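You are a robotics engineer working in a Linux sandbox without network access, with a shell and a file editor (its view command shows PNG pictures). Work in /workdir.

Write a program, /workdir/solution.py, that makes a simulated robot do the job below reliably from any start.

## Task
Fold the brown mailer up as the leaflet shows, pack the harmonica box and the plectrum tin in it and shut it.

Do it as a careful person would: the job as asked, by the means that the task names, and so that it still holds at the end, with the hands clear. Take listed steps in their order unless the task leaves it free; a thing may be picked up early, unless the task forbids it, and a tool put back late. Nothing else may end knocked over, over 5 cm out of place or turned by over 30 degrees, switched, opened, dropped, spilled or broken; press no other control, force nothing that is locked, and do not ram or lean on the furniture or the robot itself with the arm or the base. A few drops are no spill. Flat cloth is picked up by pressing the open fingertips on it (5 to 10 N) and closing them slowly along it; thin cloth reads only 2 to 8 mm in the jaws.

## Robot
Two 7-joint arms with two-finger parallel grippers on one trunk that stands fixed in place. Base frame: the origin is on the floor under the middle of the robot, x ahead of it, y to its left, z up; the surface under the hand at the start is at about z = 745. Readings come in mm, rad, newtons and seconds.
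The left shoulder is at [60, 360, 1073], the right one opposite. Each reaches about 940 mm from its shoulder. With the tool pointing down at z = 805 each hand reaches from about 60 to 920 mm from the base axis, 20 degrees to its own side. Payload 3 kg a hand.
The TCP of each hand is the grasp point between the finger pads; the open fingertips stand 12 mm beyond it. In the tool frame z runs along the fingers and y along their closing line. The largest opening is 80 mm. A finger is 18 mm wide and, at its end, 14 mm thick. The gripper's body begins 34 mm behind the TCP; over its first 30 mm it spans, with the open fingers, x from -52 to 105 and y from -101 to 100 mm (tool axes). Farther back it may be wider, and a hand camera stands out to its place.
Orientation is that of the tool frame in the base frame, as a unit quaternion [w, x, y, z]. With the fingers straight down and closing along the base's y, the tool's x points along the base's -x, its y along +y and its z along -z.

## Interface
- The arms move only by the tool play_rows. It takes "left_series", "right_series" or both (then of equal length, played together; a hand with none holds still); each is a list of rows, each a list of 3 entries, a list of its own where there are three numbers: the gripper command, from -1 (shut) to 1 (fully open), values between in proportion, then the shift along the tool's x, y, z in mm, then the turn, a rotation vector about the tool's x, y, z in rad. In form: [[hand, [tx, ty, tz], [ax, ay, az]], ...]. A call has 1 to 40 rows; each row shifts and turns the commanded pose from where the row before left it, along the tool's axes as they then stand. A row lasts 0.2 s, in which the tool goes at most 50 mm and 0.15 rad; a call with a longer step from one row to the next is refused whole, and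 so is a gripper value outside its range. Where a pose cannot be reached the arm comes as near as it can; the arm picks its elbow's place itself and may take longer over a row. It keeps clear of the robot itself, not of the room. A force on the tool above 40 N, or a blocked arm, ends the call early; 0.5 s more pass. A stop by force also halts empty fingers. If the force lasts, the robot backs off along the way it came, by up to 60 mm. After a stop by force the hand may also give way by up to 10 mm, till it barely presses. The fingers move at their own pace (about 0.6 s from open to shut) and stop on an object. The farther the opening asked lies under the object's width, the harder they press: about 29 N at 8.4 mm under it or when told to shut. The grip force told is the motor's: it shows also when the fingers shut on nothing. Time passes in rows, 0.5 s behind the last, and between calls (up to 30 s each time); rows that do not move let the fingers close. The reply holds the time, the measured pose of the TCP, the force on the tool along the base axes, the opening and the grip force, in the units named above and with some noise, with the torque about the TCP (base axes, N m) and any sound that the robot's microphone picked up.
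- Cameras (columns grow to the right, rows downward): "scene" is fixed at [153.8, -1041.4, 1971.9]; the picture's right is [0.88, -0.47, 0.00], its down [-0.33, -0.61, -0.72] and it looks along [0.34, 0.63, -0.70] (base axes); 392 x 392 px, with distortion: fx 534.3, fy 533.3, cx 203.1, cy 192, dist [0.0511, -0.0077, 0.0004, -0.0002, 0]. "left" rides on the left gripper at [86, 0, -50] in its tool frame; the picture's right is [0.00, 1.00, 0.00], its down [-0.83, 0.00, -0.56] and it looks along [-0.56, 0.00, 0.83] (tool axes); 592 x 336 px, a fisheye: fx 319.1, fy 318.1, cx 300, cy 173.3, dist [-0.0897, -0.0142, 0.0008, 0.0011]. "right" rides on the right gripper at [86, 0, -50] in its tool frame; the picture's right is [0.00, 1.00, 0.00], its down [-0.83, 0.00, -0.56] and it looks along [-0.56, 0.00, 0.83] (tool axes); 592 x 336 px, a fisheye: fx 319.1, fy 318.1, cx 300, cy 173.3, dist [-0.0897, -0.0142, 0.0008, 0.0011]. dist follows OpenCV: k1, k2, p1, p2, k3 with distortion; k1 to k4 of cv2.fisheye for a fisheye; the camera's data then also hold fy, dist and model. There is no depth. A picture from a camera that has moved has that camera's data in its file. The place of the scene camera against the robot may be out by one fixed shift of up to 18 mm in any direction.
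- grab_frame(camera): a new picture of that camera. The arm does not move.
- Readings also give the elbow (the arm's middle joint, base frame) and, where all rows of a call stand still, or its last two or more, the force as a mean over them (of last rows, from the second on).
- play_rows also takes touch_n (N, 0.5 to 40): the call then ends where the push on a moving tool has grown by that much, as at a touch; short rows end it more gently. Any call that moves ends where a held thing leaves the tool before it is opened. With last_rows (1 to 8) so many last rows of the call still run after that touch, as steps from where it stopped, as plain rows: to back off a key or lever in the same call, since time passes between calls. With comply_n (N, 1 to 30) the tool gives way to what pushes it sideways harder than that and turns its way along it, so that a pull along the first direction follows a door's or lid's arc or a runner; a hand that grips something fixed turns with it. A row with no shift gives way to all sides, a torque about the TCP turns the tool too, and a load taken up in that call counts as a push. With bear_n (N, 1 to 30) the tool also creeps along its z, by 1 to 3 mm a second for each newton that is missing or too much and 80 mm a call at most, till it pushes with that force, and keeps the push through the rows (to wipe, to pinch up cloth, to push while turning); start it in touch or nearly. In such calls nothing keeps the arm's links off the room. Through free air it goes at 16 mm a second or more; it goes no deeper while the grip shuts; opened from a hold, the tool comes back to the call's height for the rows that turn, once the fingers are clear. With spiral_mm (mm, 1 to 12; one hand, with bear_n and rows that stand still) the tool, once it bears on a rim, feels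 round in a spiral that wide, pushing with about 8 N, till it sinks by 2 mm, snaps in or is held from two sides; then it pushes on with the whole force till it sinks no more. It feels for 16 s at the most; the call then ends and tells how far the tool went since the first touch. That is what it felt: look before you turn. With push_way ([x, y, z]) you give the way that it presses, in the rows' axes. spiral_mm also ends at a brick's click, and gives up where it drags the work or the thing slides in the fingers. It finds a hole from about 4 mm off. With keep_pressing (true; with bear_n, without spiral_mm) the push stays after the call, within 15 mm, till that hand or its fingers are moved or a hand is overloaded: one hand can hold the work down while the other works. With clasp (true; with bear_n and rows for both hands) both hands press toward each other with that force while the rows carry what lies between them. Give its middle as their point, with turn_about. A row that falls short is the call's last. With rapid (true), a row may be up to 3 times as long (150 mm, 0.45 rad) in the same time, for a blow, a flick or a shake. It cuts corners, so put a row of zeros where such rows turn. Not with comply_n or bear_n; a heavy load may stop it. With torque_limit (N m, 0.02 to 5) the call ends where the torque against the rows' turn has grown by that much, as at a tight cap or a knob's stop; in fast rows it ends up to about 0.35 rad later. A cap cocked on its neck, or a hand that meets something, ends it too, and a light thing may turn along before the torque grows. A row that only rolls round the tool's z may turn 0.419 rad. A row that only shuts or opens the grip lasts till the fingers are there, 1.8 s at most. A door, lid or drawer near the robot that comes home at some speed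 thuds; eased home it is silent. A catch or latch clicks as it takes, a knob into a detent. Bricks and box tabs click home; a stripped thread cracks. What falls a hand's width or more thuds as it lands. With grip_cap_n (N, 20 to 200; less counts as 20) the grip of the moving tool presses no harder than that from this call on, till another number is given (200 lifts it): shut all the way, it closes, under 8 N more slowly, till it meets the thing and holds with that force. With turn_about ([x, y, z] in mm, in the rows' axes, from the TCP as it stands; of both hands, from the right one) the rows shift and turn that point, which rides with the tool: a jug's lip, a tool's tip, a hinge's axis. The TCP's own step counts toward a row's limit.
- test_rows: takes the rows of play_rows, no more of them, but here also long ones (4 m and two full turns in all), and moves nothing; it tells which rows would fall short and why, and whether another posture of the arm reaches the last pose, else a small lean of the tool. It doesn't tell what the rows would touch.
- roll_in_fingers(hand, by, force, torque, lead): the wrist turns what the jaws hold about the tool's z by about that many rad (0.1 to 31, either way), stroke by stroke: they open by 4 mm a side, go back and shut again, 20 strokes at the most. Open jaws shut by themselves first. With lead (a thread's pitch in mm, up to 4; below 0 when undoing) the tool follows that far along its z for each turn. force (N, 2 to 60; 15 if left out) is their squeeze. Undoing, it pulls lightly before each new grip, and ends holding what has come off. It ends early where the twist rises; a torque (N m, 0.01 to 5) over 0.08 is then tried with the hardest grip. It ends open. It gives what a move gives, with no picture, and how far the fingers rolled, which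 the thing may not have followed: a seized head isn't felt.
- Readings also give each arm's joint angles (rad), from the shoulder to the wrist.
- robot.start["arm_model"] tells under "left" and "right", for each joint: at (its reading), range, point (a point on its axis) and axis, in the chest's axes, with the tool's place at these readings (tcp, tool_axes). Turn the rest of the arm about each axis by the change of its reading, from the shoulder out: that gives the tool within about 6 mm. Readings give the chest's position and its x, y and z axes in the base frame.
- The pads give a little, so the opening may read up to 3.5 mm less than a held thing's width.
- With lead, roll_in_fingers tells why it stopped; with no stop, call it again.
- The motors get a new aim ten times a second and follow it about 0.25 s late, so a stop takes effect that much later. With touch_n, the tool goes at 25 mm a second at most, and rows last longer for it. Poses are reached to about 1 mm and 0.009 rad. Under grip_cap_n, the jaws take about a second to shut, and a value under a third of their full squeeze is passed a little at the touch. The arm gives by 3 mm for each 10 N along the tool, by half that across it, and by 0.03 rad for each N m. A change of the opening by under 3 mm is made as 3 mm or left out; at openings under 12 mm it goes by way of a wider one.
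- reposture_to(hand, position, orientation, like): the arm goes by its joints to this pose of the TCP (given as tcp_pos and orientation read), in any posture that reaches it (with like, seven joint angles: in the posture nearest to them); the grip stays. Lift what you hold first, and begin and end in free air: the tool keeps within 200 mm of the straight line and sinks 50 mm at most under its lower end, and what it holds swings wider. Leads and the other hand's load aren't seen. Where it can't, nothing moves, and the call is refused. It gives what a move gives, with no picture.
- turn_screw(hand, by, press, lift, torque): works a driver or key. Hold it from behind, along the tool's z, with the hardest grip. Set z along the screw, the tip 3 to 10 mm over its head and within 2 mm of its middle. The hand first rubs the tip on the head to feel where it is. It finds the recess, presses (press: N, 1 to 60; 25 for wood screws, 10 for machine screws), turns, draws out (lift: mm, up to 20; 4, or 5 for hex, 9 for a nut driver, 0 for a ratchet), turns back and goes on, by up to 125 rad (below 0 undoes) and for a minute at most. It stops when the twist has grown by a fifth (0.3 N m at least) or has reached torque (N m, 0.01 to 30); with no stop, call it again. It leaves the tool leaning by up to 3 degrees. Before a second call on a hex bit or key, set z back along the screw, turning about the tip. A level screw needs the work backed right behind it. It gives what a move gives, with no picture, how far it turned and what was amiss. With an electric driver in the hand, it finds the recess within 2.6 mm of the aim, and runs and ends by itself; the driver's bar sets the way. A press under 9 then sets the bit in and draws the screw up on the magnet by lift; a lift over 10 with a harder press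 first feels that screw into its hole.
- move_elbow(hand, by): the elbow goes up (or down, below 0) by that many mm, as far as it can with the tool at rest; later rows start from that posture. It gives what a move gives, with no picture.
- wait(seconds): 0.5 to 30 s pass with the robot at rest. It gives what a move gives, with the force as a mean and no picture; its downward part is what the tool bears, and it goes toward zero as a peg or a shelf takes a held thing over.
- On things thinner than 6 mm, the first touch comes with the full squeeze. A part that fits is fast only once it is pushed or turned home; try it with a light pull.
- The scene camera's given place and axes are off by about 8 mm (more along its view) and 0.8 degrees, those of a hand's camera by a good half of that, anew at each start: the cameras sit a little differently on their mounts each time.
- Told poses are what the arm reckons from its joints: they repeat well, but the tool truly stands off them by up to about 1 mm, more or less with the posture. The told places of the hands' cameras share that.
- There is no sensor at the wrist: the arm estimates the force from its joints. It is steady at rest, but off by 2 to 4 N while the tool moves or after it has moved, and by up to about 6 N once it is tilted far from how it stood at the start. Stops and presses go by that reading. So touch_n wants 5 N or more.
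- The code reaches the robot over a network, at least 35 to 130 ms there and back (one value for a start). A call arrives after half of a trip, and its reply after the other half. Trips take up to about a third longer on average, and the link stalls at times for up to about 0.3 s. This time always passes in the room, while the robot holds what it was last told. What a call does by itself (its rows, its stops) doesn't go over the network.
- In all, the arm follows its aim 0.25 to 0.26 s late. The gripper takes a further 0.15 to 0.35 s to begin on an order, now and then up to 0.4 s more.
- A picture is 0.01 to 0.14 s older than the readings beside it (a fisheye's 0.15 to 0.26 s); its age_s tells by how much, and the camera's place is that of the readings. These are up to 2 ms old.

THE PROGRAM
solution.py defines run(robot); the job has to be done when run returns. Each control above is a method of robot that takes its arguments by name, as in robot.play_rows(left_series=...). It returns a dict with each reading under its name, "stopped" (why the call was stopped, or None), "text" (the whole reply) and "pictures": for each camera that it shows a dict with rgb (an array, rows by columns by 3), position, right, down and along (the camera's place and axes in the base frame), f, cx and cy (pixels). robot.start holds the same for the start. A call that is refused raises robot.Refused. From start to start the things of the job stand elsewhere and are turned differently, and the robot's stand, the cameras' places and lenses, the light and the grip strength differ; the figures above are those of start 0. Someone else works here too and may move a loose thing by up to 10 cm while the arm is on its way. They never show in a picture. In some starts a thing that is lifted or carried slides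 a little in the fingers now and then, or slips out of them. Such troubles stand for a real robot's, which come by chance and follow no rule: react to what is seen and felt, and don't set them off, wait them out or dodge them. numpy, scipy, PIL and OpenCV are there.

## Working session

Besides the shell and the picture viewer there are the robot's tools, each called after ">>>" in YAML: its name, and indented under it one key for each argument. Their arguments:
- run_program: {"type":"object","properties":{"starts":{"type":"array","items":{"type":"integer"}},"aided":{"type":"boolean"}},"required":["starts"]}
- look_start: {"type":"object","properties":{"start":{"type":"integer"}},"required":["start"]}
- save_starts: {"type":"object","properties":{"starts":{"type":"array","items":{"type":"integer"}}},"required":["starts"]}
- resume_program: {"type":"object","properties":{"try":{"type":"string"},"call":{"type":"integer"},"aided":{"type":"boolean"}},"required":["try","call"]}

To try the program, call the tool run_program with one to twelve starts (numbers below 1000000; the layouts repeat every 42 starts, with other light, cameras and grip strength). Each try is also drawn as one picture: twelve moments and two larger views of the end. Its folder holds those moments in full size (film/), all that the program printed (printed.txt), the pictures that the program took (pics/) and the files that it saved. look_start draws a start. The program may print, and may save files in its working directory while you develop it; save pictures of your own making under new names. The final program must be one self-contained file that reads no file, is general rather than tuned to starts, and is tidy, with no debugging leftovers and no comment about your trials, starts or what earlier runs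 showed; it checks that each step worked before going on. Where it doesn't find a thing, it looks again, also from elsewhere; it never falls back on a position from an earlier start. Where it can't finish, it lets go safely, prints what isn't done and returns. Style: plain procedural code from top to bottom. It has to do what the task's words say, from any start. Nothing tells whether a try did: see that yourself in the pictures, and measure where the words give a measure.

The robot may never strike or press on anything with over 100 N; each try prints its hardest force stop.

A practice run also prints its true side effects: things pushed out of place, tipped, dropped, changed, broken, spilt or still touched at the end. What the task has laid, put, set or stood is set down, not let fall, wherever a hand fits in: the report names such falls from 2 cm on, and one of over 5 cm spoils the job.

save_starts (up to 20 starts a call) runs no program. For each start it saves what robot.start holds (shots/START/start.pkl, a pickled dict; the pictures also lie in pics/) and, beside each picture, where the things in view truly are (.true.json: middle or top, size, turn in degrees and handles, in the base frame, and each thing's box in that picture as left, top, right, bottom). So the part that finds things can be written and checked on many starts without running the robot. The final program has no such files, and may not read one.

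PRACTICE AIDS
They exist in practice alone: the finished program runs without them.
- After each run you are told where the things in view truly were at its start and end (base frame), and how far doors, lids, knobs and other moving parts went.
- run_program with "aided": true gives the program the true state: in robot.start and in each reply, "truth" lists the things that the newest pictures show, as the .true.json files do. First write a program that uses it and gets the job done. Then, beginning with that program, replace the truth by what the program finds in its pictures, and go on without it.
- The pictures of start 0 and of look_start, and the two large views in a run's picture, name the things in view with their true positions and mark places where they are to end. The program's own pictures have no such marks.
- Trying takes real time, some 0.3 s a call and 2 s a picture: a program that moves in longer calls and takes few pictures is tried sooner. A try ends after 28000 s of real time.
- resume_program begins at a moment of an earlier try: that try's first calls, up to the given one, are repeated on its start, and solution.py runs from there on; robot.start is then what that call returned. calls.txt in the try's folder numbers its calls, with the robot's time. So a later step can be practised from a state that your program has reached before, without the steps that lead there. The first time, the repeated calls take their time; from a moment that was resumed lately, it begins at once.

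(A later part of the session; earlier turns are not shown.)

```bash
cd /workdir && ./rc 048_start128 114 129 j| cut -c1-260;  ./rc 048_start148 105 112 | cut -c1-200; ./rc 048_start137 132 141 | cut -c1-200;  ./rc 048_start324 142 150 | cut -c1-200; ./rc 048_start140 160 186 | cut -c1-200; ls runs/048_start128 runs/048_start128/film; tail -5 runs/048_start128/calls.txt | cut -c1-600
```

```text
frame [525.   2. 745.] -91.0
114 267s l(-61,-61,28)w9[-0.5  0.8  0.9  2.4 -1.4  0.4 -0. ] r(195,0,5)w70 F1,-3,17[ 0.   0.5  0.3  2.4  0.5  0.2 -1.8] M0,0,2 y-91 t0 rfe=78 rbe=88 lfe=78 F=78 lbe=89 B=54 L=6
115 269s l(-61,-60,21)w9[-0.5  0.8  0.9  2.3 -1.5  0.4  0. ] r(195,0,5)w70 F1,-3,16[ 0.   0.5  0.3  2.4  0.5  0.2 -1.8] M0,0,2 y-91 t0 
116 271s l(-61,-60,21)w3[-0.4  0.8  0.9  2.3 -1.5  0.4  0. ] r(195,0,5)w70 F1,-3,16[ 0.   0.5  0.3  2.4  0.5  0.2 -1.8] M0,0,2 y-91 t0 F=82
117 275s l(-61,-60,22)w3[-0.4  0.8  0.9  2.3 -1.5  0.4  0. ] r(279,1,150)w70[ 0.2  0.  -0.1  2.5  0.   0.6  0.2] M1,0,2 y-91 t0 
119 282s l(-61,-59,22)w3 F0,-1,6[-0.4  0.8  0.9  2.3 -1.5  0.4  0. ] r(35,49,239)w80[-0.2  0.3  0.6  2.2  1.4  0.9 -0.7] M1,0,2 y-91 t0 B=91
120 284s l(-61,-56,24)w3 F-1,-1,7[-0.6  0.9  1.   2.3 -1.1  0.5 -0.3] r(35,49,239)w80[-0.2  0.3  0.6  2.2  1.4  0.9 -0.7] M1,0,2 y-91 t1 F=92 L=9
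121 287s l(-61,-56,24)w3 F-1,-1,8[-0.6  0.9  1.   2.3 -1.1  0.5 -0.3] r(260,0,180)w80[-0.  -0.   0.3  2.5  0.   0.7  0.2] M1,0,2 y-91 t1 
122 290s l(-61,-56,24)w3 F-1,0,7[-0.6  0.9  1.   2.3 -1.1  0.5 -0.3] r(189,-30,250)w80[ 0.1 -0.2  0.3  2.4  0.1  0.9 -0.7] M1,0,2 y-91 t1 
125 296s l(-67,-56,29)w3 F-1,-3,10[-0.7  1.   1.   2.4 -1.1  0.3 -0.5] r(241,-4,32)w0[-1.   0.8  0.9  2.5 -0.7  0.   0.4] M-2,0,24 y-91 t15 lo=15
126 297s l(-68,-56,29)w3 F-2,-3,9[-0.7  1.   1.   2.4 -1.1  0.3 -0.5] r(214,-3,23)w0[-0.8  0.8  0.8  2.5 -0.6 -0.   0.4] M-3,1,24 y-91 t15 ro=-3
127 299s l(-61,-55,23)w3 F-2,-1,9[-0.6  0.9  1.   2.3 -1.1  0.5 -0.3] r(214,-3,23)w0[-0.8  0.8  0.8  2.5 -0.6 -0.   0.4] M1,1,2 y-91 t1 ri=12 rt=12 ro=12 lo=1
frame [573. -29. 745.] -90.0
105 268s l(-63,-56,23)w3 r(259,1,180)w80 M0,0,2 y-90 t1 lfe=79 F=92 rfe=79 lbe=89 rbe=88 B=90 L=8
106 270s l(-63,-56,23)w3 F-1,-1,6 r(188,-30,250)w80 M0,0,2 y-90 t1 
109 276s l(-70,-56,29)w3 F0,-3,8 r(241,-4,32)w0 M-3,1,25 y-90 t15 lo=15
110 277s l(-70,-56,29)w3 F0,-3,8 r(213,-4,23)w0 M-3,1,25 y-90 t15 ro=-3
111 279s l(-63,-55,24)w3 F-1,-1,9 r(214,-4,23)w0 M0,1,3 y-90 t1 lo=1 ri=10 rt=10 ro=10
frame [484.  53. 745.] -90.0
132 336s l(-61,-56,23)w3 F-1,1,9 r(260,0,180)w80 M0,0,3 y-90 t1 lbe=89 rfe=78 rbe=89 L=8 B=90 F=92 lfe=80
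133 338s l(-61,-56,23)w3 F-1,1,9 r(190,-30,250)w80 M0,0,3 y-90 t1 
136 346s l(-67,-57,29)w3 F-1,0,7 r(241,-1,32)w0 M-3,0,25 y-90 t15 lo=15
137 347s l(-67,-57,29)w3 F0,0,7 r(213,-2,22)w0 M-3,0,25 y-90 t15 ro=-4
138 349s l(-61,-56,23)w3 F-1,-3,8 r(214,-2,22)w0 M0,0,3 y-90 t1 ri=11 rt=12 ro=8 lbe=87 lo=2
139 352s l(-62,-56,22)w3 F-2,-1,7 r(102,-2,111)w0 M-2,1,4 y-89 t2 ri=6 ro=79 rfe=89 rw=8 B=68
140 353s l(-61,-56,22)w3 F-3,0,6 r(121,0,99)w46 M-2,2,4 y-89 t2 ro=81
141 357s l(-61,-57,21)w3 r(67,3,40)w42 F-3,1,11 M-2,1,1 y-89 t0 ri=94 rt=37 ro=91 lbe=84 rfe=94 rbe=94
frame [462.  63. 745.] -89.0
142 332s l(-61,-56,23)w3 F0,1,7 r(260,-1,179)w80 M0,0,2 y-89 t1 lbe=90 lfe=79 rbe=89 B=91 rfe=77 F=92 L=7
143 335s l(-61,-56,23)w3 F0,0,7 r(190,-31,250)w80 M0,0,2 y-89 t1 
146 341s l(-67,-56,29)w3 F-2,-2,8 r(240,-2,32)w0 M-3,0,25 y-89 t15 lo=15
147 342s l(-67,-56,29)w3 F-2,-2,8 r(213,-1,23)w0 M-3,0,24 y-89 t15 ro=-3
148 344s l(-61,-56,23)w3 F-2,1,7 r(214,-2,23)w0 M0,1,2 y-89 t1 lo=1 lbe=87 ri=11 rt=13 ro=8
149 347s l(-61,-55,24)w3 F0,1,7 r(101,-2,111)w0 M0,1,3 y-89 t1 ri=-1 rt=23 ro=6
150 348s l(-61,-55,24)w3 F-1,0,7 r(121,0,99)w46 M0,1,3 y-89 t1 
frame [479.   1. 745.] -91.0
160 364s l(-61,-56,24)w3 F0,-1,7 r(259,-1,179)w80 M0,0,3 y-91 t1 L=7 lfe=80 rbe=88 F=92 B=90 rfe=79 lbe=88
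161 367s l(-61,-56,24)w3 F0,-1,7 r(190,-30,250)w80 M0,0,3 y-91 t1 
164 374s l(-67,-56,29)w3 F1,-2,7 r(241,-5,32)w0 M-2,0,25 y-91 t15 lo=15
165 375s l(-67,-56,29)w3 F0,-2,8 r(214,-5,23)w0 M-3,0,24 y-91 t15 ro=-3
166 377s l(-61,-56,24)w3 F-1,-2,7 r(214,-5,23)w0 M1,0,3 y-91 t1 lo=1 ro=11 rt=12 ri=11
167 379s l(-61,-55,24)w3 F1,0,7 r(101,-5,111)w0 M0,0,3 y-91 t1 rfe=89 lbe=85 ro=82 ri=6
168 381s l(-61,-56,24)w3 F0,-1,8 r(122,-3,99)w46 M0,0,3 y-91 t1 
169 384s l(-61,-56,23)w3 F0,-2,7 r(70,1,34)w42 M0,0,2 y-91 t1 ro=89 rt=74 ri=62
170 386s l(-61,-56,23)w3 F1,-1,7 r(75,2,31)w34 M0,1,2 y-91 t1 ri=73
171 387s l(-61,-56,24)w3 F1,-2,7 r(79,1,28)w27 M0,0,3 y-91 t1 ri=84
172 388s l(-60,-56,24)w3 F1,-2,7 r(83,1,27)w18 F-5,0,3 M1,0,3 y-91 t1 ri=96
173 389s l(-61,-56,23)w3 F0,-1,6 r(87,2,26)w32 M1,0,3 y-91 t1 
174 391s l(-60,-56,24)w3 F4,-1,5 r(89,1,27)w13 F-7,1,3 M2,0,3 y-91 t1 rt=63 ri=117
175 393s l(-60,-56,24)w3 F3,-1,6 r(86,1,24)w9 M1,0,2 y-91 t1 rt=60 ri=120
176 396s l(-61,-56,22)w3 r(86,1,24)w9 F3,-5,25 M1,0,2 y-91 t0 
177 397s l(-61,-56,23)w3 F1,0,7 r(87,1,27)w32 M0,0,3 y-91 t1 ri=107
178 399s l(-60,-56,24)w3 F2,0,7 r(88,1,27)w13 F-7,1,3 M2,0,3 y-91 t1 ri=120
179 401s l(-60,-56,23)w3 F3,1,7 r(86,1,24)w9 F-4,-1,4 M1,0,2 y-91 t1 
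180 404s l(-61,-56,22)w3 r(86,1,23)w9 F2,-6,30 M1,0,2 y-91 t0 
181 405s l(-61,-56,23)w3 F2,0,7 r(87,2,26)w32 M1,0,2 y-91 t1 rt=63 ri=105
182 407s l(-59,-56,24)w3 F5,0,6 r(89,1,25)w13 F-7,0,3 M2,0,3 y-91 t1 ri=118
183 409s l(-60,-56,23)w3 F3,-1,6 r(86,1,24)w9 M1,0,2 y-91 t1 rt=60 ri=120
184 412s l(-61,-56,22)w3 r(86,1,23)w9 F2,-6,32 M1,0,2 y-91 t0 
185 414s l(-61,-56,23)w3 r(86,2,24)w30 M1,1,3 y-91 t1 rt=68 ri=100
186 416s l(-61,-56,23)w3 r(222,-2,150)w30 M1,0,3 y-91 t1 L=5 rt=41
runs/048_start128:
calls.txt
film
film.png
log.txt
pics
printed.txt
rec.pkl
solution.py
states.pkl
views.pkl

runs/048_start128/film:
00_0s.png
01_20s.png
02_39s.png
03_62s.png
04_80s.png
05_102s.png
06_125s.png
07_153s.png
08_182s.png
09_217s.png
10_259s.png
11_301s.png
124 293.6 s reposture_to
125 295.8 s play_rows
126 296.9 s play_rows
127 298.7 s play_rows
128 301.4 s play_rows
```

View /workdir/runs/048_start128/film.png

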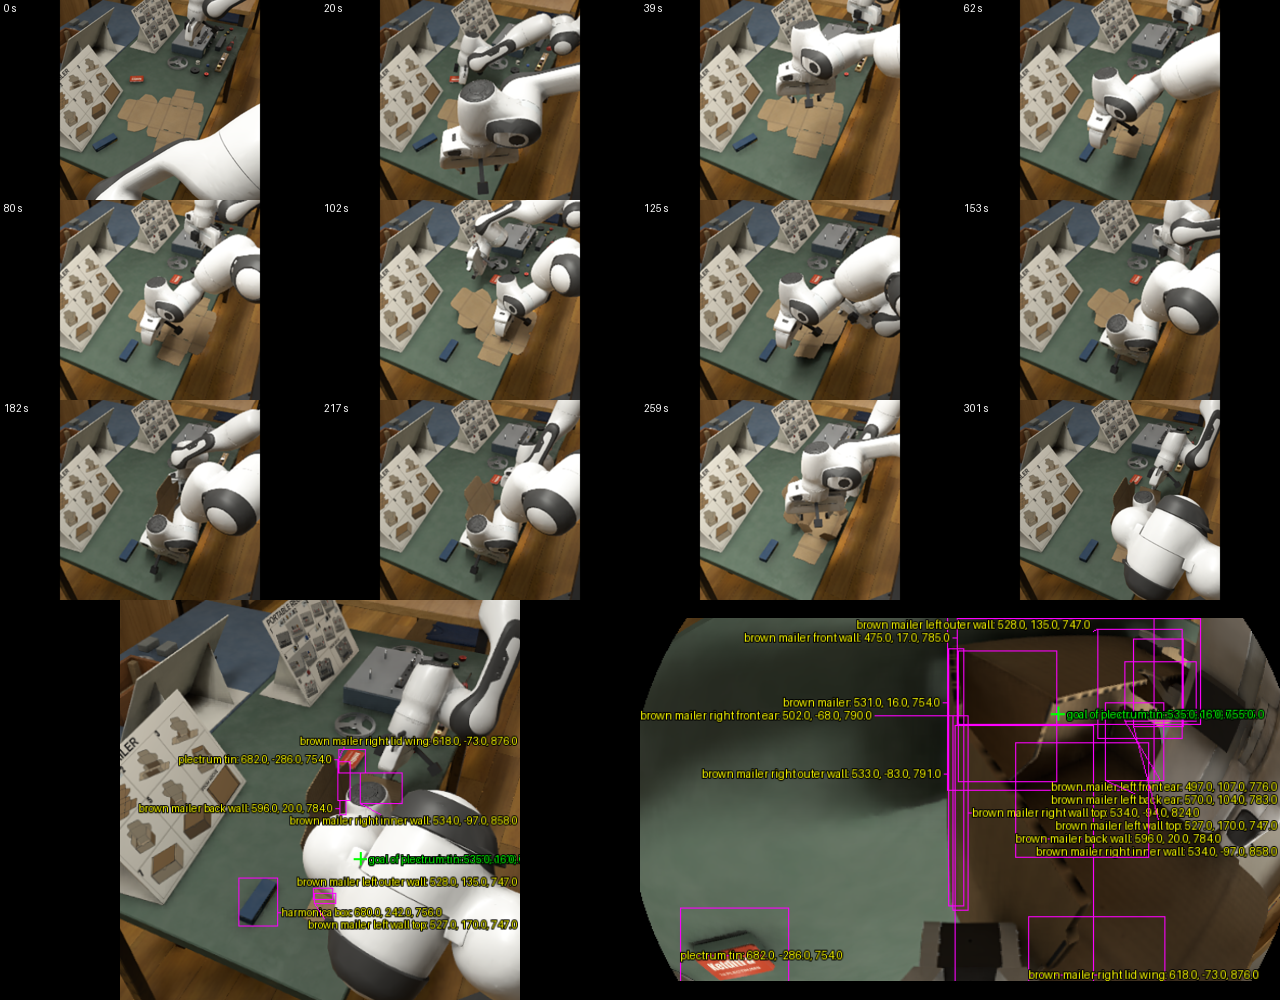

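```bash
cd /workdir && for r in 034 035 036 037; do ./lg ${r}_start | cut -c1-170 | grep -v "^$" | head -60; done
```

```text
== /workdir/runs/034_start198
0 194s pinch 23 |r F-4,-2,9 e-3,0,4 w18.7 elb270,-233 > F=91 B=84 lfe=78 rfe=90 lbe=89 rbe=89 ro=89 rt=86 ri=80
1 198s pinch 21 |r F3,-4,11 e1,1,4 w9.1 elb270,-231 > rt=70 ri=110
   !! ['stopped in row 2 (right hand): the force on the tool passed its limit at 40 N (the readings are from']
2 200s stopped palm 18 |r F1,0,0 e2,0,4 elb270,-229 > 
STOP stopped in row 2 (right hand): the force on the tool passed 
== /workdir/runs/035_start198
0 195s lean |r F-5,-1,3 elb270,-239 > F=91 B=84 lfe=78 lbe=89 ro=89 rt=90 ri=73 L=6
1 197s pinch |r F-3,-4,7 e-2,0,3 w15.1 elb270,-243 > rt=68 ri=112 M2,1,1 y0 t0
2 200s upright |r F0,-1,1 > ri=109
3 202s palm 16 g14 |r F2,-4,15 e0,1,6 > 
4 204s palm 16 g4 |r F5,-6,18 e0,1,6 w9.8 > ri=110
5 206s palm 16 g14 |r F1,-1,0 e1,1,6 > 
6 208s palm 14 g14 |r F5,-3,19 e0,1,8 > 
7 210s palm 14 g4 |r F4,-3,21 e0,1,8 w10.1 > 
8 212s palm 14 g14 |r F0,0,0 e1,1,8 > rt=72 ri=107
   !! ['heard: click, click']
9 214s palm 12 g14 |r F2,-3,20 e-1,1,9 > rt=83 ri=96
10 217s off |r F0,1,0 > B=88 L=4
#### end latch 1 t=216.9 F=91 B=88 lfe=78 lbe=87 ro=90 rt=84 ri=95 L=4
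11 219s F free |l F0,-2,1 > 
#### end free_f 1 t=222.7 F=91 B=88 lfe=78 lbe=87 ro=90 rt=84 ri=95 L=4 T=1
   home left [-0.1 -0.1  0.2  2.6  0.   0.6  0.1] [ 120.   343.9 1393.9] 1.0s
   home right [ 0.2 -0.2  0.1  2.7  0.   0.7  0.3] [  84.1 -348.  1398.1] 1.1s
12 229s at F |r F1,0,1 > 
13 231s grip |r F1,0,1 w2.9 > L=6 M-1,-1,5 y0 t5
14 233s F92 |r F0,-2,1 w2.9 > 
#### end hold_f2 -1 t=232.8 F=91 B=88 lfe=78 lbe=87 ro=90 rt=84 ri=95 L=6 T=1
15 235s tilt |l F0,-3,0 |r F1,1,2 w2.9 >  M3,0,23 y0 t15
16 236s under |l F-2,-3,0 >  M2,0,23 y0 t14
17 238s down |r F3,-1,2 w2.9 > lo=10 lt=10 li=9
18 239s up 45 |l F-1,-2,-1 > lfe=86 lo=35
19 241s up 90 |l F-1,-2,-1 > lfe=89 lbe=89 lo=84 lt=7 li=6
#### end roll_up -1 t=241.3 F=91 B=88 lfe=89 lbe=89 lo=84 lt=7 li=6 ro=90 rt=84 ri=95 L=6 T=1
20 244s over 45 |l F-11,-2,12 e-4,4,5 > lo=90 lt=16 li=13 L=9 lw=8 M6,3,0 y-4 t0
21 246s over 90 |l F-16,-5,30 e-6,5,14 > B=83 lt=45 L=21 lw=35 rw=-2 M16,11,1 y-12 t0
   !! ['stopped in row 2 (left hand): the force on the tool passed its limit at 47 N (the readings are from ']
22 247s stopped over 120 |l F-4,-1,12 e-8,9,36 > B=85 li=7 L=17 lw=31 M18,13,1 y-12 t0
STOP stopped in row 2 (left hand): the force on the tool passed i
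== /workdir/runs/036_start198
0 235s tilt |l F0,-4,0 |r F2,1,2 > F=91 B=88 lfe=78 lbe=87 ro=90 rt=84 ri=95 L=6 M15,-1,0 y2 t0
1 236s under |l F-2,-3,2 >  M15,-1,1 y2 t0
2 238s down |r F1,-1,7 w2.9 >  M7,1,0 y-1 t0
3 239s up 45 |l F-1,-1,0 >  M7,1,1 y0 t0
4 241s up 90 |l F-1,-2,0 >  M7,1,1 y0 t0
#### end roll_up -1 t=241.3 F=91 B=88 lfe=78 lbe=87 ro=90 rt=84 ri=95 L=6 T=1
5 244s over 45 |l F-1,-3,1 > 
6 246s over 90 |l F-1,-1,0 > 
7 248s over 120 |l F-1,-3,12 e0,1,5 > 
8 250s over 135 |l F-2,0,1 elb250,-261 > 
9 251s close 34 |l F-1,0,0 elb241,-261 > 
10 253s close 26 |l F1,-1,0 elb241,-261 > lfe=75
11 254s close 18 |l F0,-1,-1 elb242,-261 > 
#### end roll_over -1 t=253.7 F=91 B=88 lfe=75 lbe=88 ro=90 rt=84 ri=95 L=4 T=1
12 256s lean |l F0,-1,0 elb235,-260 > lfe=69
13 257s pinch |l F2,-1,1 w7.0 elb238,-261 > lfe=71
   !! ['stopped in row 5 (left hand): the held thing left the tool; the commanded pose is now the measured o']
14 259s upright |l F0,-1,1 > lfe=69
15 262s palm |l F0,-1,1 > lfe=67
16 263s lean |l F1,-1,0 elb236,-260 > lfe=64 lbe=89
17 265s pinch |l F3,-2,3 w6.7 elb238,-261 > 
   !! ['stopped in row 5 (left hand): the held thing left the tool; the commanded pose is now the measured o']
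18 266s upright |l F2,-1,0 > 
19 269s palm |l F0,-9,21 e1,-1,9 > B=91
20 270s lean |l F0,-1,0 elb234,-261 > B=90 lfe=61 lbe=89
21 272s pinch |l F3,-1,1 w6.7 elb236,-261 > 
   !! ['stopped in row 5 (left hand): the held thing left the tool; the commanded pose is now the measured o']
22 273s upright |l F1,0,0 > 
23 276s palm |l F-2,-8,24 e2,0,10 > B=91 lbe=92 L=2
24 279s off |l F0,0,0 > B=89 lbe=89 L=4
STOP no click
== /workdir/runs/037_start198
0 235s tilt |l F0,-3,0 |r F1,1,6 w2.9 > F=91 B=88 lfe=78 lbe=87 rbe=90 ro=90 rt=84 ri=95 L=6 M3,1,22 y0 t14
1 236s under |l F-3,-3,1 > lo=-3 M3,1,22 y0 t14
2 238s down |r F5,-3,6 w2.9 > lo=10 lt=11 li=10
3 239s up 45 |l F-1,-2,0 > lfe=86 lo=35 M0,2,1 y0 t0
4 241s up 90 |l F-1,-2,0 > lfe=89 lbe=89 lo=85 lt=7 li=6
#### end roll_up -1 t=241.3 F=91 B=88 lfe=89 lbe=89 rbe=90 lo=85 lt=7 li=6 ro=90 rt=84 ri=95 L=6
5 244s over 45 |l F-2,-1,2 > lo=90 lt=30 li=14
6 246s over 90 |l F-2,-2,2 > lt=75 li=11
7 248s over 120 |l F0,-2,2 elb255,-260 > lt=99 li=14
8 249s over 135 |l F0,-2,1 elb244,-260 > li=32
9 251s close 34 |l F1,-1,3 elb234,-260 > li=46
10 252s close 26 |l F1,-1,2 elb235,-260 > li=56
11 253s close 18 |l F3,-2,2 w21.8 elb236,-260 > lt=98 li=64
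#### end roll_over -1 t=253.1 F=91 B=88 lfe=90 lbe=89 rbe=90 lo=89 lt=98 li=64 ro=90 rt=84 ri=95 L=6
12 256s lean |l F5,-1,4 e2,1,2 elb227,-260 > 
13 258s pinch |l F1,-4,11 e1,1,3 w13.2 elb229,-260 > lt=72 li=108
14 260s upright |l F-2,-3,11 e-1,1,3 w9.4 > lt=71 li=109
   !! ['heard: click, click']
15 263s palm |l F-1,-3,17 e-1,2,6 w9.6 elb258,-261 > lt=81 li=99
16 266s off |l F0,-1,0 > L=4
#### end latch -1 t=265.7 F=91 B=89 lfe=90 lbe=90 rbe=90 lo=90 lt=81 li=98 ro=90 rt=84 ri=95 L=4
```

```bash
cd /workdir && ./lg 048_start165 | cut -c1-170 | head -60; ./lg 048_start324 | sed -n '1,/step 2/p' | cut -c1-170
```

```text
== /workdir/runs/048_start165
#### step 0 survey from call 0
      blank [ 444. -112.  -89.] -0.9,2.2,0.3
      edge 280 place [470, -70, -90] 0.3,-0.3,0.1
6 6s survey M113,-58,0 y1 t0
#### step 1 fold_end_walls from call 6
      item plec -1.3,-0.5,-0.2 true [765.0, -233.0, 754.0] 0
12 20s   pick plec |r w50.4 M113,-58,0 y1 t0
13 24s   carry |r w50.4 M113,-58,0 y1 t0
16 29s park plec M113,-58,0 y1 t0
      blank [ 441. -114.  -89.] 0.7,-0.7,0.1
   !! call 24 ['right hand : row 16 (row 16: the arm is stretched; short by 33.0 mm and 0.017 rad)']
Trouble while laying out: a move was cut short: out of reach
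      blank [ 441. -114.  -89.] 0.7,-0.8,0.1
   !! call 33 ['right hand : row 16 (row 16: the arm is stretched; short by 33.0 mm and 0.017 rad)']
Trouble while laying out: a move was cut short: out of reach
      blank [ 441. -114.  -89.] 0.8,-0.7,0.1
   !! call 42 ['right hand : row 16 (row 16: the arm is stretched; short by 33.0 mm and 0.017 rad)']
Trouble while laying out: a move was cut short: out of reach
      blank [ 441. -114.  -89.] 0.8,-0.6,0.1
   !! call 51 ['right hand : row 16 (row 16: the arm is stretched; short by 33.0 mm and 0.017 rad)']
Trouble while laying out: a move was cut short: out of reach
      blank [ 441. -114.  -89.] 0.8,-0.7,0.1
   !! call 60 ['right hand : row 16 (row 16: the arm is stretched; short by 33.0 mm and 0.017 rad)']
Trouble while laying out: a move was cut short: out of reach
      blank [ 441. -114.  -89.] 0.9,-0.7,0.1
   !! call 69 ['right hand : row 16 (row 16: the arm is stretched; short by 33.0 mm and 0.017 rad)']
Trouble while laying out: a move was cut short: out of reach
      blank [ 441. -114.  -89.] 0.6,-0.8,0.1
   !! call 78 ['right hand : row 16 (row 16: the arm is stretched; short by 33.0 mm and 0.017 rad)']
Trouble while laying out: a move was cut short: out of reach
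      blank [ 441. -114.  -89.] 0.7,-0.7,0.1
   !! call 87 ['right hand : row 16 (row 16: the arm is stretched; short by 33.0 mm and 0.017 rad)']
Trouble while laying out: a move was cut short: out of reach
      blank [ 441. -114.  -89.] 0.6,-0.8,0.1
   !! call 96 ['right hand : row 16 (row 16: the arm is stretched; short by 34.0 mm and 0.017 rad)']
Trouble while laying out: a move was cut short: out of reach
      blank [ 441. -114.  -89.] 0.8,-0.8,0.1
      push to [358. -70. -90.] (1, 1)
      blank [358. -71. -90.] 1.2,-0.3,0.1
   !! call 114 ['right hand : row 16 (row 16: the arm is stretched; short by 33.0 mm and 0.017 rad)']
Trouble while laying out: a move was cut short: out of reach
      blank [358. -71. -90.] 1.1,-0.4,0.1
   !! call 123 ['right hand : row 15 (row 15: the arm is stretched; short by 34.0 mm and 0.017 rad)']
Trouble while laying out: a move was cut short: out of reach
      blank [357. -71. -90.] 1.0,-0.5,0.1
   !! call 132 ['right hand : row 15 (row 15: the arm is stretched; short by 34.0 mm and 0.017 rad)']
Trouble while laying out: a move was cut short: out of reach
      blank [357. -71. -90.] 1.1,-0.5,0.1
   !! call 141 ['right hand : row 15 (row 15: the arm is stretched; short by 34.0 mm and 0.017 rad)']
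Trouble while laying out: a move was cut short: out of reach
      blank [358. -71. -90.] 1.0,-0.4,0.1
   !! call 150 ['right hand : row 15 (row 15: the arm is stretched; short by 34.0 mm and 0.017 rad)']
Trouble while laying out: a move was cut short: out of reach
      blank [357. -71. -90.] 1.2,-0.7,0.2
   !! call 159 ['right hand : row 15 (row 15: the arm is stretched; short by 34.0 mm and 0.017 rad)']
Trouble while laying out: a move was cut short: out of reach
      blank [358. -71. -90.] 1.1,-0.4,0.1
   !! call 168 ['right hand : row 15 (row 15: the arm is stretched; short by 34.0 mm and 0.017 rad)']
Trouble while laying out: a move was cut short: out of reach
== /workdir/runs/048_start324
#### step 0 survey from call 0
      blank [469.   5. -91.] 0.8,-0.2,0.5
      edge 282 place [470, 60, -90] -0.2,0.7,0.3
6 6s survey M-6,-31,0 y-2 t0
#### step 1 fold_end_walls from call 6
      item plec -1.1,1.5,0.5 true [643.0, -279.0, 754.0] 0
12 20s   pick plec |r w50.3 M-6,-31,0 y-2 t0
13 24s   carry |r w50.3 M-6,-31,0 y-2 t0
16 29s park plec M-6,-31,0 y-2 t0
      blank [470.   6. -92.] -0.3,0.5,0.3
      item harm 0.7,0.7,-0.2 true [598.0, 214.0, 756.0] 0
28 52s   pick- harm |l w33.1 M0,-1,0 y-2 t0
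   !! call 29 ['stopped in row 4 (left hand): the held thing left the tool; the commanded pose is now the measured one']
31 57s   carry- M0,-1,0 y-2 t0
31 57s park- harm M0,-1,0 y-2 t0
      blank [470.   6. -92.] -0.4,0.7,0.3
      item harm -0.1,0.6,0.3 true [598.0, 214.0, 756.0] 0
43 80s   pick- harm |l w33.1 M0,-1,0 y-2 t0
44 86s   carry- |l w33.1 M0,-1,0 y-2 t0
47 90s park- harm M0,-1,0 y-2 t0
      blank [470.   6. -92.] -0.3,0.6,0.3
      push to [360.  60. -90.] (1, 1)
      blank [361.  59. -90.] 0.9,0.8,0.1
   !! call 69 ['stopped in row 13 (left hand): the force on the tool passed its limit at 40 N ']
Trouble with the back: a move was cut short: stopped in row 13 (left hand): the force on the tool passed its limit at 40 N (the readings are from after the stop); the com
75 148s back_off > B=22 M-1,96,1 y0 t0
      seen ok 0.06 -0.9,0.9,0.2 tip -0/0
90 181s   free_card > F=62
91 184s fold_front_wall
      seen ok 0.05 -0.1,1.2,0.9 F 62/62; tip -1/0
98 197s hold_flap |l F1,-2,16 e0,0,4
103 214s fold_back_wall |l F-1,-2,16 e1,0,4 > B=73 L=7
      seen ok 0.05 0.0,0.6,0.7 B 74/73
#### step 2 fold_ears from call 105
```

```bash
cd /workdir && for s in 137 152 128 148 133 140; do ./lg 048_start$s | sed -n '1,/step 3/p' | grep -E "^==|!!|Trouble|push to|seen|_wall|_ear|free_card|None" | cut -c1-130 | sed -E 's/\|[lr] F[-0-9,]+( e[-0-9,]+)?//g; s/ +/ /g' | tr '\n' ';' ; echo; echo; done
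```

```text
== /workdir/runs/048_start137;#### step 1 fold_end_walls from call 6; !! call 14 ['stopped in row 4 (right hand): the force on the tool changed by as much as was asked; the commanded pose now l']; push to [535. 65. 182.] (-1, 1); push to [ 500. 52. -150.] (-1, 1); push to [ 494. 50. -100.] (-1, 1); push to [407. 50. -90.] (1, 1);66 150s start_back_wall > B=22; seen ok 0.04 0.6,-0.9,0.1 tip -0/0;81 185s free_card > F=63;82 187s fold_front_wall; seen ok 0.03 -0.1,-0.4,0.4 F 63/63; tip -0/0;93 216s fold_back_wall > B=72 L=7; seen ok 0.02 0.7,-1.2,0.5 B 72/72;#### step 2 fold_ears from call 95;99 238s fold_back_ear > B=55 rbe=89; seen ok 0.02 0.5,-1.0,0.4 B 55/56; rbe 84/89;105 252s fold_front_ear > F=56 rfe=78 M0,3,1 y0 t0; seen ok 0.01 0.5,-1.2,0.9 F 56/56; rfe 85/78;115 288s fold_back_ear- > lbe=89; seen ok 0.06 -0.0,-0.3,-0.1 B 55/54;121 302s fold_front_ear- > lfe=80; seen ok 0.05 -0.1,0.1,0.4 F 55/55; lfe 85/80;#### step 3 fold_side_walls from call 123;

== /workdir/runs/048_start152;#### step 1 fold_end_walls from call 6; push to [358. 30. -90.] (1, 1);55 108s start_back_wall > B=22; seen ok 0.05 0.1,0.2,0.2 tip -1/0;70 142s free_card > F=63;71 144s fold_front_wall; seen ok 0.05 -0.6,-0.8,0.0 F 63/63; tip -1/0;83 174s fold_back_wall > B=71 L=7; seen ok 0.03 0.1,-1.4,-0.1 B 71/71;#### step 2 fold_ears from call 85;89 194s fold_back_ear > B=57 rbe=89; seen ok 0.03 0.7,-0.7,-0.2 B 57/57; rbe 84/89;95 209s fold_front_ear > F=56 rfe=78 M-1,3,1 y0 t0; seen ok 0.04 0.2,-1.0,0.1 F 56/56; rfe 85/78;105 244s fold_back_ear- > lbe=89; seen ok 0.03 -0.7,-0.3,0.2 B 54/54;111 258s fold_front_ear- > lfe=79; seen ok 0.03 -0.7,-0.3,-0.0 F 55/55; lfe 85/79;#### step 3 fold_side_walls from call 113;

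== /workdir/runs/048_start128;#### step 1 fold_end_walls from call 6; push to [508. -0. -90.] (1, 1);55 106s start_back_wall > B=24; seen ok 0.04 -0.2,0.5,-0.6 tip -2/0;70 141s free_card > F=62;71 143s fold_front_wall; seen ok 0.03 -0.5,0.4,0.2 F 61/62; tip -2/0;82 172s fold_back_wall > B=72 L=7; seen ok 0.03 0.7,-0.9,0.1 B 72/72;#### step 2 fold_ears from call 84;88 193s fold_back_ear > B=56 rbe=89; seen ok 0.03 0.9,-0.3,0.1 B 55/56; rbe 84/89;94 207s fold_front_ear > F=55 rfe=78; seen ok 0.02 0.6,-0.0,-0.5 F 57/55; rfe 85/78;104 241s fold_back_ear- > B=53 lbe=89; seen ok 0.03 -1.3,0.1,-0.6 B 54/54;110 256s fold_front_ear- > lfe=78; seen ok 0.03 -0.2,0.4,0.2 F 56/55; lfe 85/78;#### step 3 fold_side_walls from call 112;

== /workdir/runs/048_start148;#### step 1 fold_end_walls from call 6; push to [557. -30. -90.] (1, 1);39 81s start_back_wall > B=24; seen ok 0.06 -0.9,-1.1,-0.6 tip -3/0;54 116s free_card > F=62;55 119s fold_front_wall; seen ok 0.06 -1.2,-0.9,0.3 F 63/62; tip -4/0;66 149s fold_back_wall > B=71 L=7; seen ok 0.03 0.3,-2.3,0.0 B 72/71;#### step 2 fold_ears from call 68;72 171s fold_back_ear > B=58 rbe=88; seen ok 0.02 0.4,-1.5,0.0 B 58/58; rbe 85/88;78 186s fold_front_ear > F=55 rfe=79 M0,4,1 y0 t0; seen ok 0.04 -0.3,-1.4,-0.6 F 53/55; rfe 85/79;88 221s fold_back_ear- > lbe=89; seen ok 0.07 -2.5,-0.4,-0.5 B 56/56; lbe 85/89;94 236s fold_front_ear- > lfe=79 M3,2,1 y0 t0; seen ok 0.11 -2.4,-0.5,0.3 F 63/53; lfe 85/79;#### step 3 fold_side_walls from call 96;

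== /workdir/runs/048_start133;#### step 1 fold_end_walls from call 6; push to [458. 50. -90.] (1, 1);39 82s start_back_wall > B=24; seen ok 0.04 -0.6,0.0,0.0 tip -1/0;54 118s free_card > F=62;55 120s fold_front_wall; seen ok 0.04 -0.8,-0.0,-0.3 F 63/62; tip -2/0;66 148s fold_back_wall > B=72 L=7; seen ok 0.06 0.0,-0.8,-0.5 B 71/72;#### step 2 fold_ears from call 68;72 170s fold_back_ear > B=56 rbe=92; seen ok 0.03 -0.1,-1.0,-0.4 B 55/55; rbe 84/92;78 185s fold_front_ear > F=56 rfe=78; seen ok 0.05 -0.2,0.2,-0.2 F 56/56; rfe 85/78;88 220s fold_back_ear- > lbe=90; seen ok 0.04 -1.2,-0.9,-0.1 B 54/54;94 234s fold_front_ear- > lfe=79; seen ok 0.05 -1.1,0.3,-0.5 F 55/54; lfe 85/79;#### step 3 fold_side_walls from call 96;

== /workdir/runs/048_start140;#### step 1 fold_end_walls from call 6; !! call 14 ['stopped in row 4 (right hand): the force on the tool changed by as much as was asked; the commanded pose now l']; !! call 30 ['stopped in row 4 (left hand): the force on the tool changed by as much as was asked; the commanded pose now li']; !! call 41 ['stopped in row 4 (right hand): the force on the tool passed its limit at 40 N '];Trouble while laying out: a move was cut short: stopped in row 4 (right hand): the force on the tool passed its limit at 40 N (the; !! call 51 ['stopped in row 4 (right hand): the force on the tool passed its limit at 40 N '];Trouble while laying out: a move was cut short: stopped in row 4 (right hand): the force on the tool passed its limit at 40 N (the; push to [493. -0. -30.] (1, -1); push to [493. -0. -80.] (1, -1); push to [406. -0. -90.] (1, 1);93 185s start_back_wall > B=22; seen ok 0.05 -0.7,-1.8,0.4 tip -1/0;108 217s free_card > F=61;109 219s fold_front_wall; seen ok 0.04 -0.2,-1.8,0.0 F 61/61; tip -0/0;120 248s fold_back_wall > B=71 L=7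; seen ok 0.03 0.1,-3.0,0.0 B 71/71;#### step 2 fold_ears from call 122;126 268s fold_back_ear > B=58 rbe=88 M0,4,1 y0 t0; seen ok 0.02 0.7,-3.2,-0.1 B 57/58; rbe 83/88;132 282s fold_front_ear > F=54 rfe=79 M-1,5,1 y0 t0; seen ok 0.04 0.2,-3.2,0.4 F 53/54; rfe 85/79;143 317s fold_back_ear- > lbe=88 M0,3,1 y0 t0; seen ok 0.05 -0.1,-2.0,0.5 B 59/59;149 331s fold_front_ear- > lfe=80 M0,3,1 y0 t0; seen ok 0.06 0.1,-0.9,0.1 F 53/53; lfe 86/80;#### step 3 fold_side_walls from call 151;
```

```bash
cd /workdir && wc -l p/*.py && cat p/1_base.py
```

```text
  238 p/1_base.py
  290 p/2_sight.py
  334 p/3_layout.py
  361 p/4_fold.py
  178 p/5_pack.py
 1401 total
"""Fold the brown mailer, pack the harmonica box and the plectrum tin in it, and shut it.

Lengths are in mm and angles in degrees. Moves are given in the mailer's frame: the origin lies on
the table under the middle of its floor, X points to its right wall, Y to its lid and Z up. Each
step is written for the right side, where the right hand is the worker and the left the holder;
S.side = -1 mirrors it. A step that fails raises RuntimeError.
"""
from types import SimpleNamespace

import cv2
import numpy as np
from scipy.spatial.transform import Rotation

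TABLE = 745.0
HANDS = ("left", "right")
ROW_TIME = 0.2
STIFFNESS = 2.7                                     # N for each mm that a hand is aimed into a thing
ELBOW_UP = [0.1, 0.15, 0.1, 2.0, 0.0, 1.0, 0.2]     # the usual posture of an arm
ELBOW_OUT = [-0.8, 0.8, 1.0, 2.3, -0.8, 0.8, 0.7]   # one that keeps the two wrists apart
ELBOW_IN = [-1.4, -0.9, 1.5, 2.4, 1.0, 1.1, -0.5]   # one that lets the hand lean outward near the trunk
FINGERTIPS = (0, 0, 12)                             # points of the tool frame
TCP = (0, 0, 0)
FINGER = 13.2                                       # thickness of a fingertip

S = SimpleNamespace()                               # what is known of the robot and the things


# ---------------------------------------------------------------- geometry

def cos_sin(degrees):
    return np.cos(np.radians(degrees)), np.sin(np.radians(degrees))


def wrap(degrees, period=360):
    return (degrees + period / 2) % period - period / 2


def spin(axis, degrees):
    """Rotation matrix about a unit vector."""
    x, y, z = axis
    cross = np.array([[0, -z, y], [z, 0, -x], [-y, x, 0]], float)
    c, s = cos_sin(degrees)
    return np.eye(3) + s * cross + (1 - c) * cross @ cross


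def rx(degrees):
    return spin((1, 0, 0), degrees)


def ry(degrees):
    return spin((0, 1, 0), degrees)


def rz(degrees):
    return spin((0, 0, 1), degrees)


def aim(azimuth, pitch=0, roll=0):
    """Tool axes with the fingers down and the camera toward the azimuth.

    Pitch leans the hand's body toward the camera, roll along the closing line.
    """
    return rz(azimuth) @ np.diag([1.0, -1, -1]) @ ry(-pitch) @ rx(roll)


DOWN = aim(-90)             # fingers down, closing along X, camera toward the robot


def set_frame(x, y, yaw):
    S.origin, S.yaw, S.axes = np.array([x, y, TABLE]), yaw, rz(yaw)


def local(x, y):
    """A place on the table in the frame of the present step."""
    return (S.axes.T @ (np.array([x, y, TABLE]) - S.origin))[:2] * [S.side, 1]


# ---------------------------------------------------------------- moving the hands

def worker():
    return "right" if S.side > 0 else "left"


def holder():
    return "left" if S.side > 0 else "right"


def at(place, axes, point=FINGERTIPS, jaw=None, speed=None):
    """Waypoint that brings a point of the tool to a place; the jaws open to `jaw` on the way."""
    mirror = np.diag([S.side, 1, 1])
    tcp = S.origin + S.axes @ mirror @ (np.array(place, float) - axes @ point)
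    return dict(tcp=tcp, axes=S.axes @ mirror @ axes @ np.diag([1, S.side, 1]), jaw=jaw, speed=speed)


def by(hand, shift=(0, 0, 0), jaw=None, speed=None):
    """Waypoint at a shift from where the hand is aimed now."""
    now = S.aimed[hand]
    tcp = now["tcp"] + S.axes @ (np.array(shift, float) * [S.side, 1, 1])
    return dict(tcp=tcp, axes=now["axes"], jaw=jaw, speed=speed)


def mirrored(point):
    """The same waypoint for the other hand, on the mailer's other side."""
    mirror = S.axes @ np.diag([-1, 1, 1]) @ S.axes.T
    return dict(point, tcp=S.origin + mirror @ (point["tcp"] - S.origin),
                axes=mirror @ point["axes"] @ np.diag([1, -1, 1]))


def measured(hand):
    axes = Rotation.from_quat(np.roll(S.reading[hand + "_orientation"], -1)).as_matrix()
    return dict(tcp=np.array(S.reading[hand + "_tcp_pos"], float), axes=axes)


def opening(hand):
    return S.reading[hand + "_grip_width"]


def load(hand):
    """How hard the hand presses down."""
    return S.reading[hand + "_wrist_force"][2]


def note(reply):
    S.reading = reply
    S.clicks += str(reply.get("heard")).count("click")


def count_rows(hand, path, speed):
    """How many rows each leg of a path takes."""
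    counts, last = [], S.aimed[hand]
    for point in path:
        stride = (point["speed"] or speed) * ROW_TIME
        shift = np.linalg.norm(point["tcp"] - last["tcp"])
        turn = Rotation.from_matrix(last["axes"].T @ point["axes"]).magnitude()
        counts.append(max(1, int(np.ceil(max(shift / stride, turn / min(0.14, stride / 150)) - 1e-6))))
        last = point
    return counts


def make_rows(hand, path, counts):
    rows = []
    for point, count in zip(path, counts):
        last = S.aimed[hand]
        if point["jaw"] is not None:
            S.jaw[hand] = float(point["jaw"])
        shift = (point["tcp"] - last["tcp"]) / count
        turn = Rotation.from_matrix(last["axes"].T @ point["axes"]).as_rotvec() / count
        for i in range(count):
            axes = last["axes"] @ Rotation.from_rotvec(turn * i).as_matrix()
            rows.append([S.jaw[hand] / 40 - 1, (axes.T @ shift).tolist(), turn.tolist()])
        S.aimed[hand] = dict(tcp=point["tcp"], axes=point["axes"])
    return rows


def move(work=None, hold=None, speed=200, rest=0, may_stop=False, **options):
    """Take the worker and the holder along their waypoints, then stand still for `rest` rows.

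    Paths with equally many waypoints keep in step. Returns whether the end was reached.
    """
    paths = {hand: [path] if isinstance(path, dict) else path
             for hand, path in ((worker(), work), (holder(), hold)) if path}
    counts = {hand: count_rows(hand, path, speed) for hand, path in paths.items()}
    if len(counts) == 2 and len(counts["left"]) == len(counts["right"]):
        counts = dict.fromkeys(HANDS, np.maximum(counts["left"], counts["right"]))
    rows = {hand: make_rows(hand, path, counts[hand]) for hand, path in paths.items()}
    total = max(map(len, rows.values())) + rest
    for hand in rows:
        rows[hand] += [[S.jaw[hand] / 40 - 1, [0, 0, 0], [0, 0, 0]]] * (total - len(rows[hand]))
    for first in range(0, total, 40):
        note(S.robot.play_rows(**{hand + "_series": rows[hand][first:first + 40] for hand in rows}, **options))
        if S.reading["stopped"] or any("out of reach" in key for key in S.reading):
            for hand in rows:
                S.aimed[hand] = measured(hand)
            if may_stop:
                return False
            raise RuntimeError("a move was cut short: %s" % (S.reading["stopped"] or "out of reach"))
    return True


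def move_hand(hand, path, **options):
    return move(**{"work" if hand == worker() else "hold": path}, **options)


def settle(hand):
    """With the hand at rest in free air, drop any offset between its aim and its place."""
    now, aimed = measured(hand), S.aimed[hand]
    if np.linalg.norm(now["tcp"] - aimed["tcp"]) > 1.5:
        aimed["tcp"] = now["tcp"]
    if Rotation.from_matrix(now["axes"].T @ aimed["axes"]).magnitude() > 0.02:
        aimed["axes"] = now["axes"]


def reposture(hand, point, posture):
    """Go to a waypoint in free air and arrive in about that posture."""
    orientation = np.roll(Rotation.from_matrix(point["axes"]).as_quat(), 1)
    try:
        note(S.robot.reposture_to(hand=hand, position=point["tcp"].tolist(),
                                  orientation=orientation.tolist(), like=posture))
        S.aimed[hand] = dict(tcp=point["tcp"], axes=point["axes"])
    except S.robot.Refused:
        move_hand(hand, point, rest=2)
    settle(hand)


def stand_by(hand, posture=ELBOW_UP):
    """Bring a free hand beside the mailer, in the posture that the next step needs."""
    reposture(hand, at((270 if hand == worker() else -270, 0, 180), DOWN), posture)


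def free_card(jaw):
    """Let go of a panel. Thin card can cling to a finger; it comes off when the jaws shut and open again."""
    for width in (14, 0, jaw):
        move(by(worker(), jaw=width), rest=4, may_stop=True)


def bear_down(force):
    """Lower the holder from 7 mm above the card until it presses on it with the force, and stay."""
    hand = holder()
    free = load(hand)
    move(hold=by(hand, (0, 0, -7 - 0.6 * force / STIFFNESS)), speed=10, rest=2)
    for _ in range(3):
        missing = force - (load(hand) - free)
        if abs(missing) < 2.5:
            return
        move(hold=by(hand, (0, 0, -np.clip(missing / STIFFNESS, -3, 3))), speed=8, rest=2)
    if abs(force - (load(hand) - free)) > 6:
        raise RuntimeError("the holding hand does not bear on the mailer")


def begin(robot):
    S.robot, S.reading, S.clicks, S.side = robot, robot.start, 0, 1
    S.aimed = {hand: measured(hand) for hand in HANDS}
    S.jaw = dict.fromkeys(HANDS, 80.0)
    S.green, S.mount = {}, dict.fromkeys(HANDS, np.zeros(6))
    S.items, S.carried, S.holding = {}, None, False
    set_frame(500, 0, -90)
```

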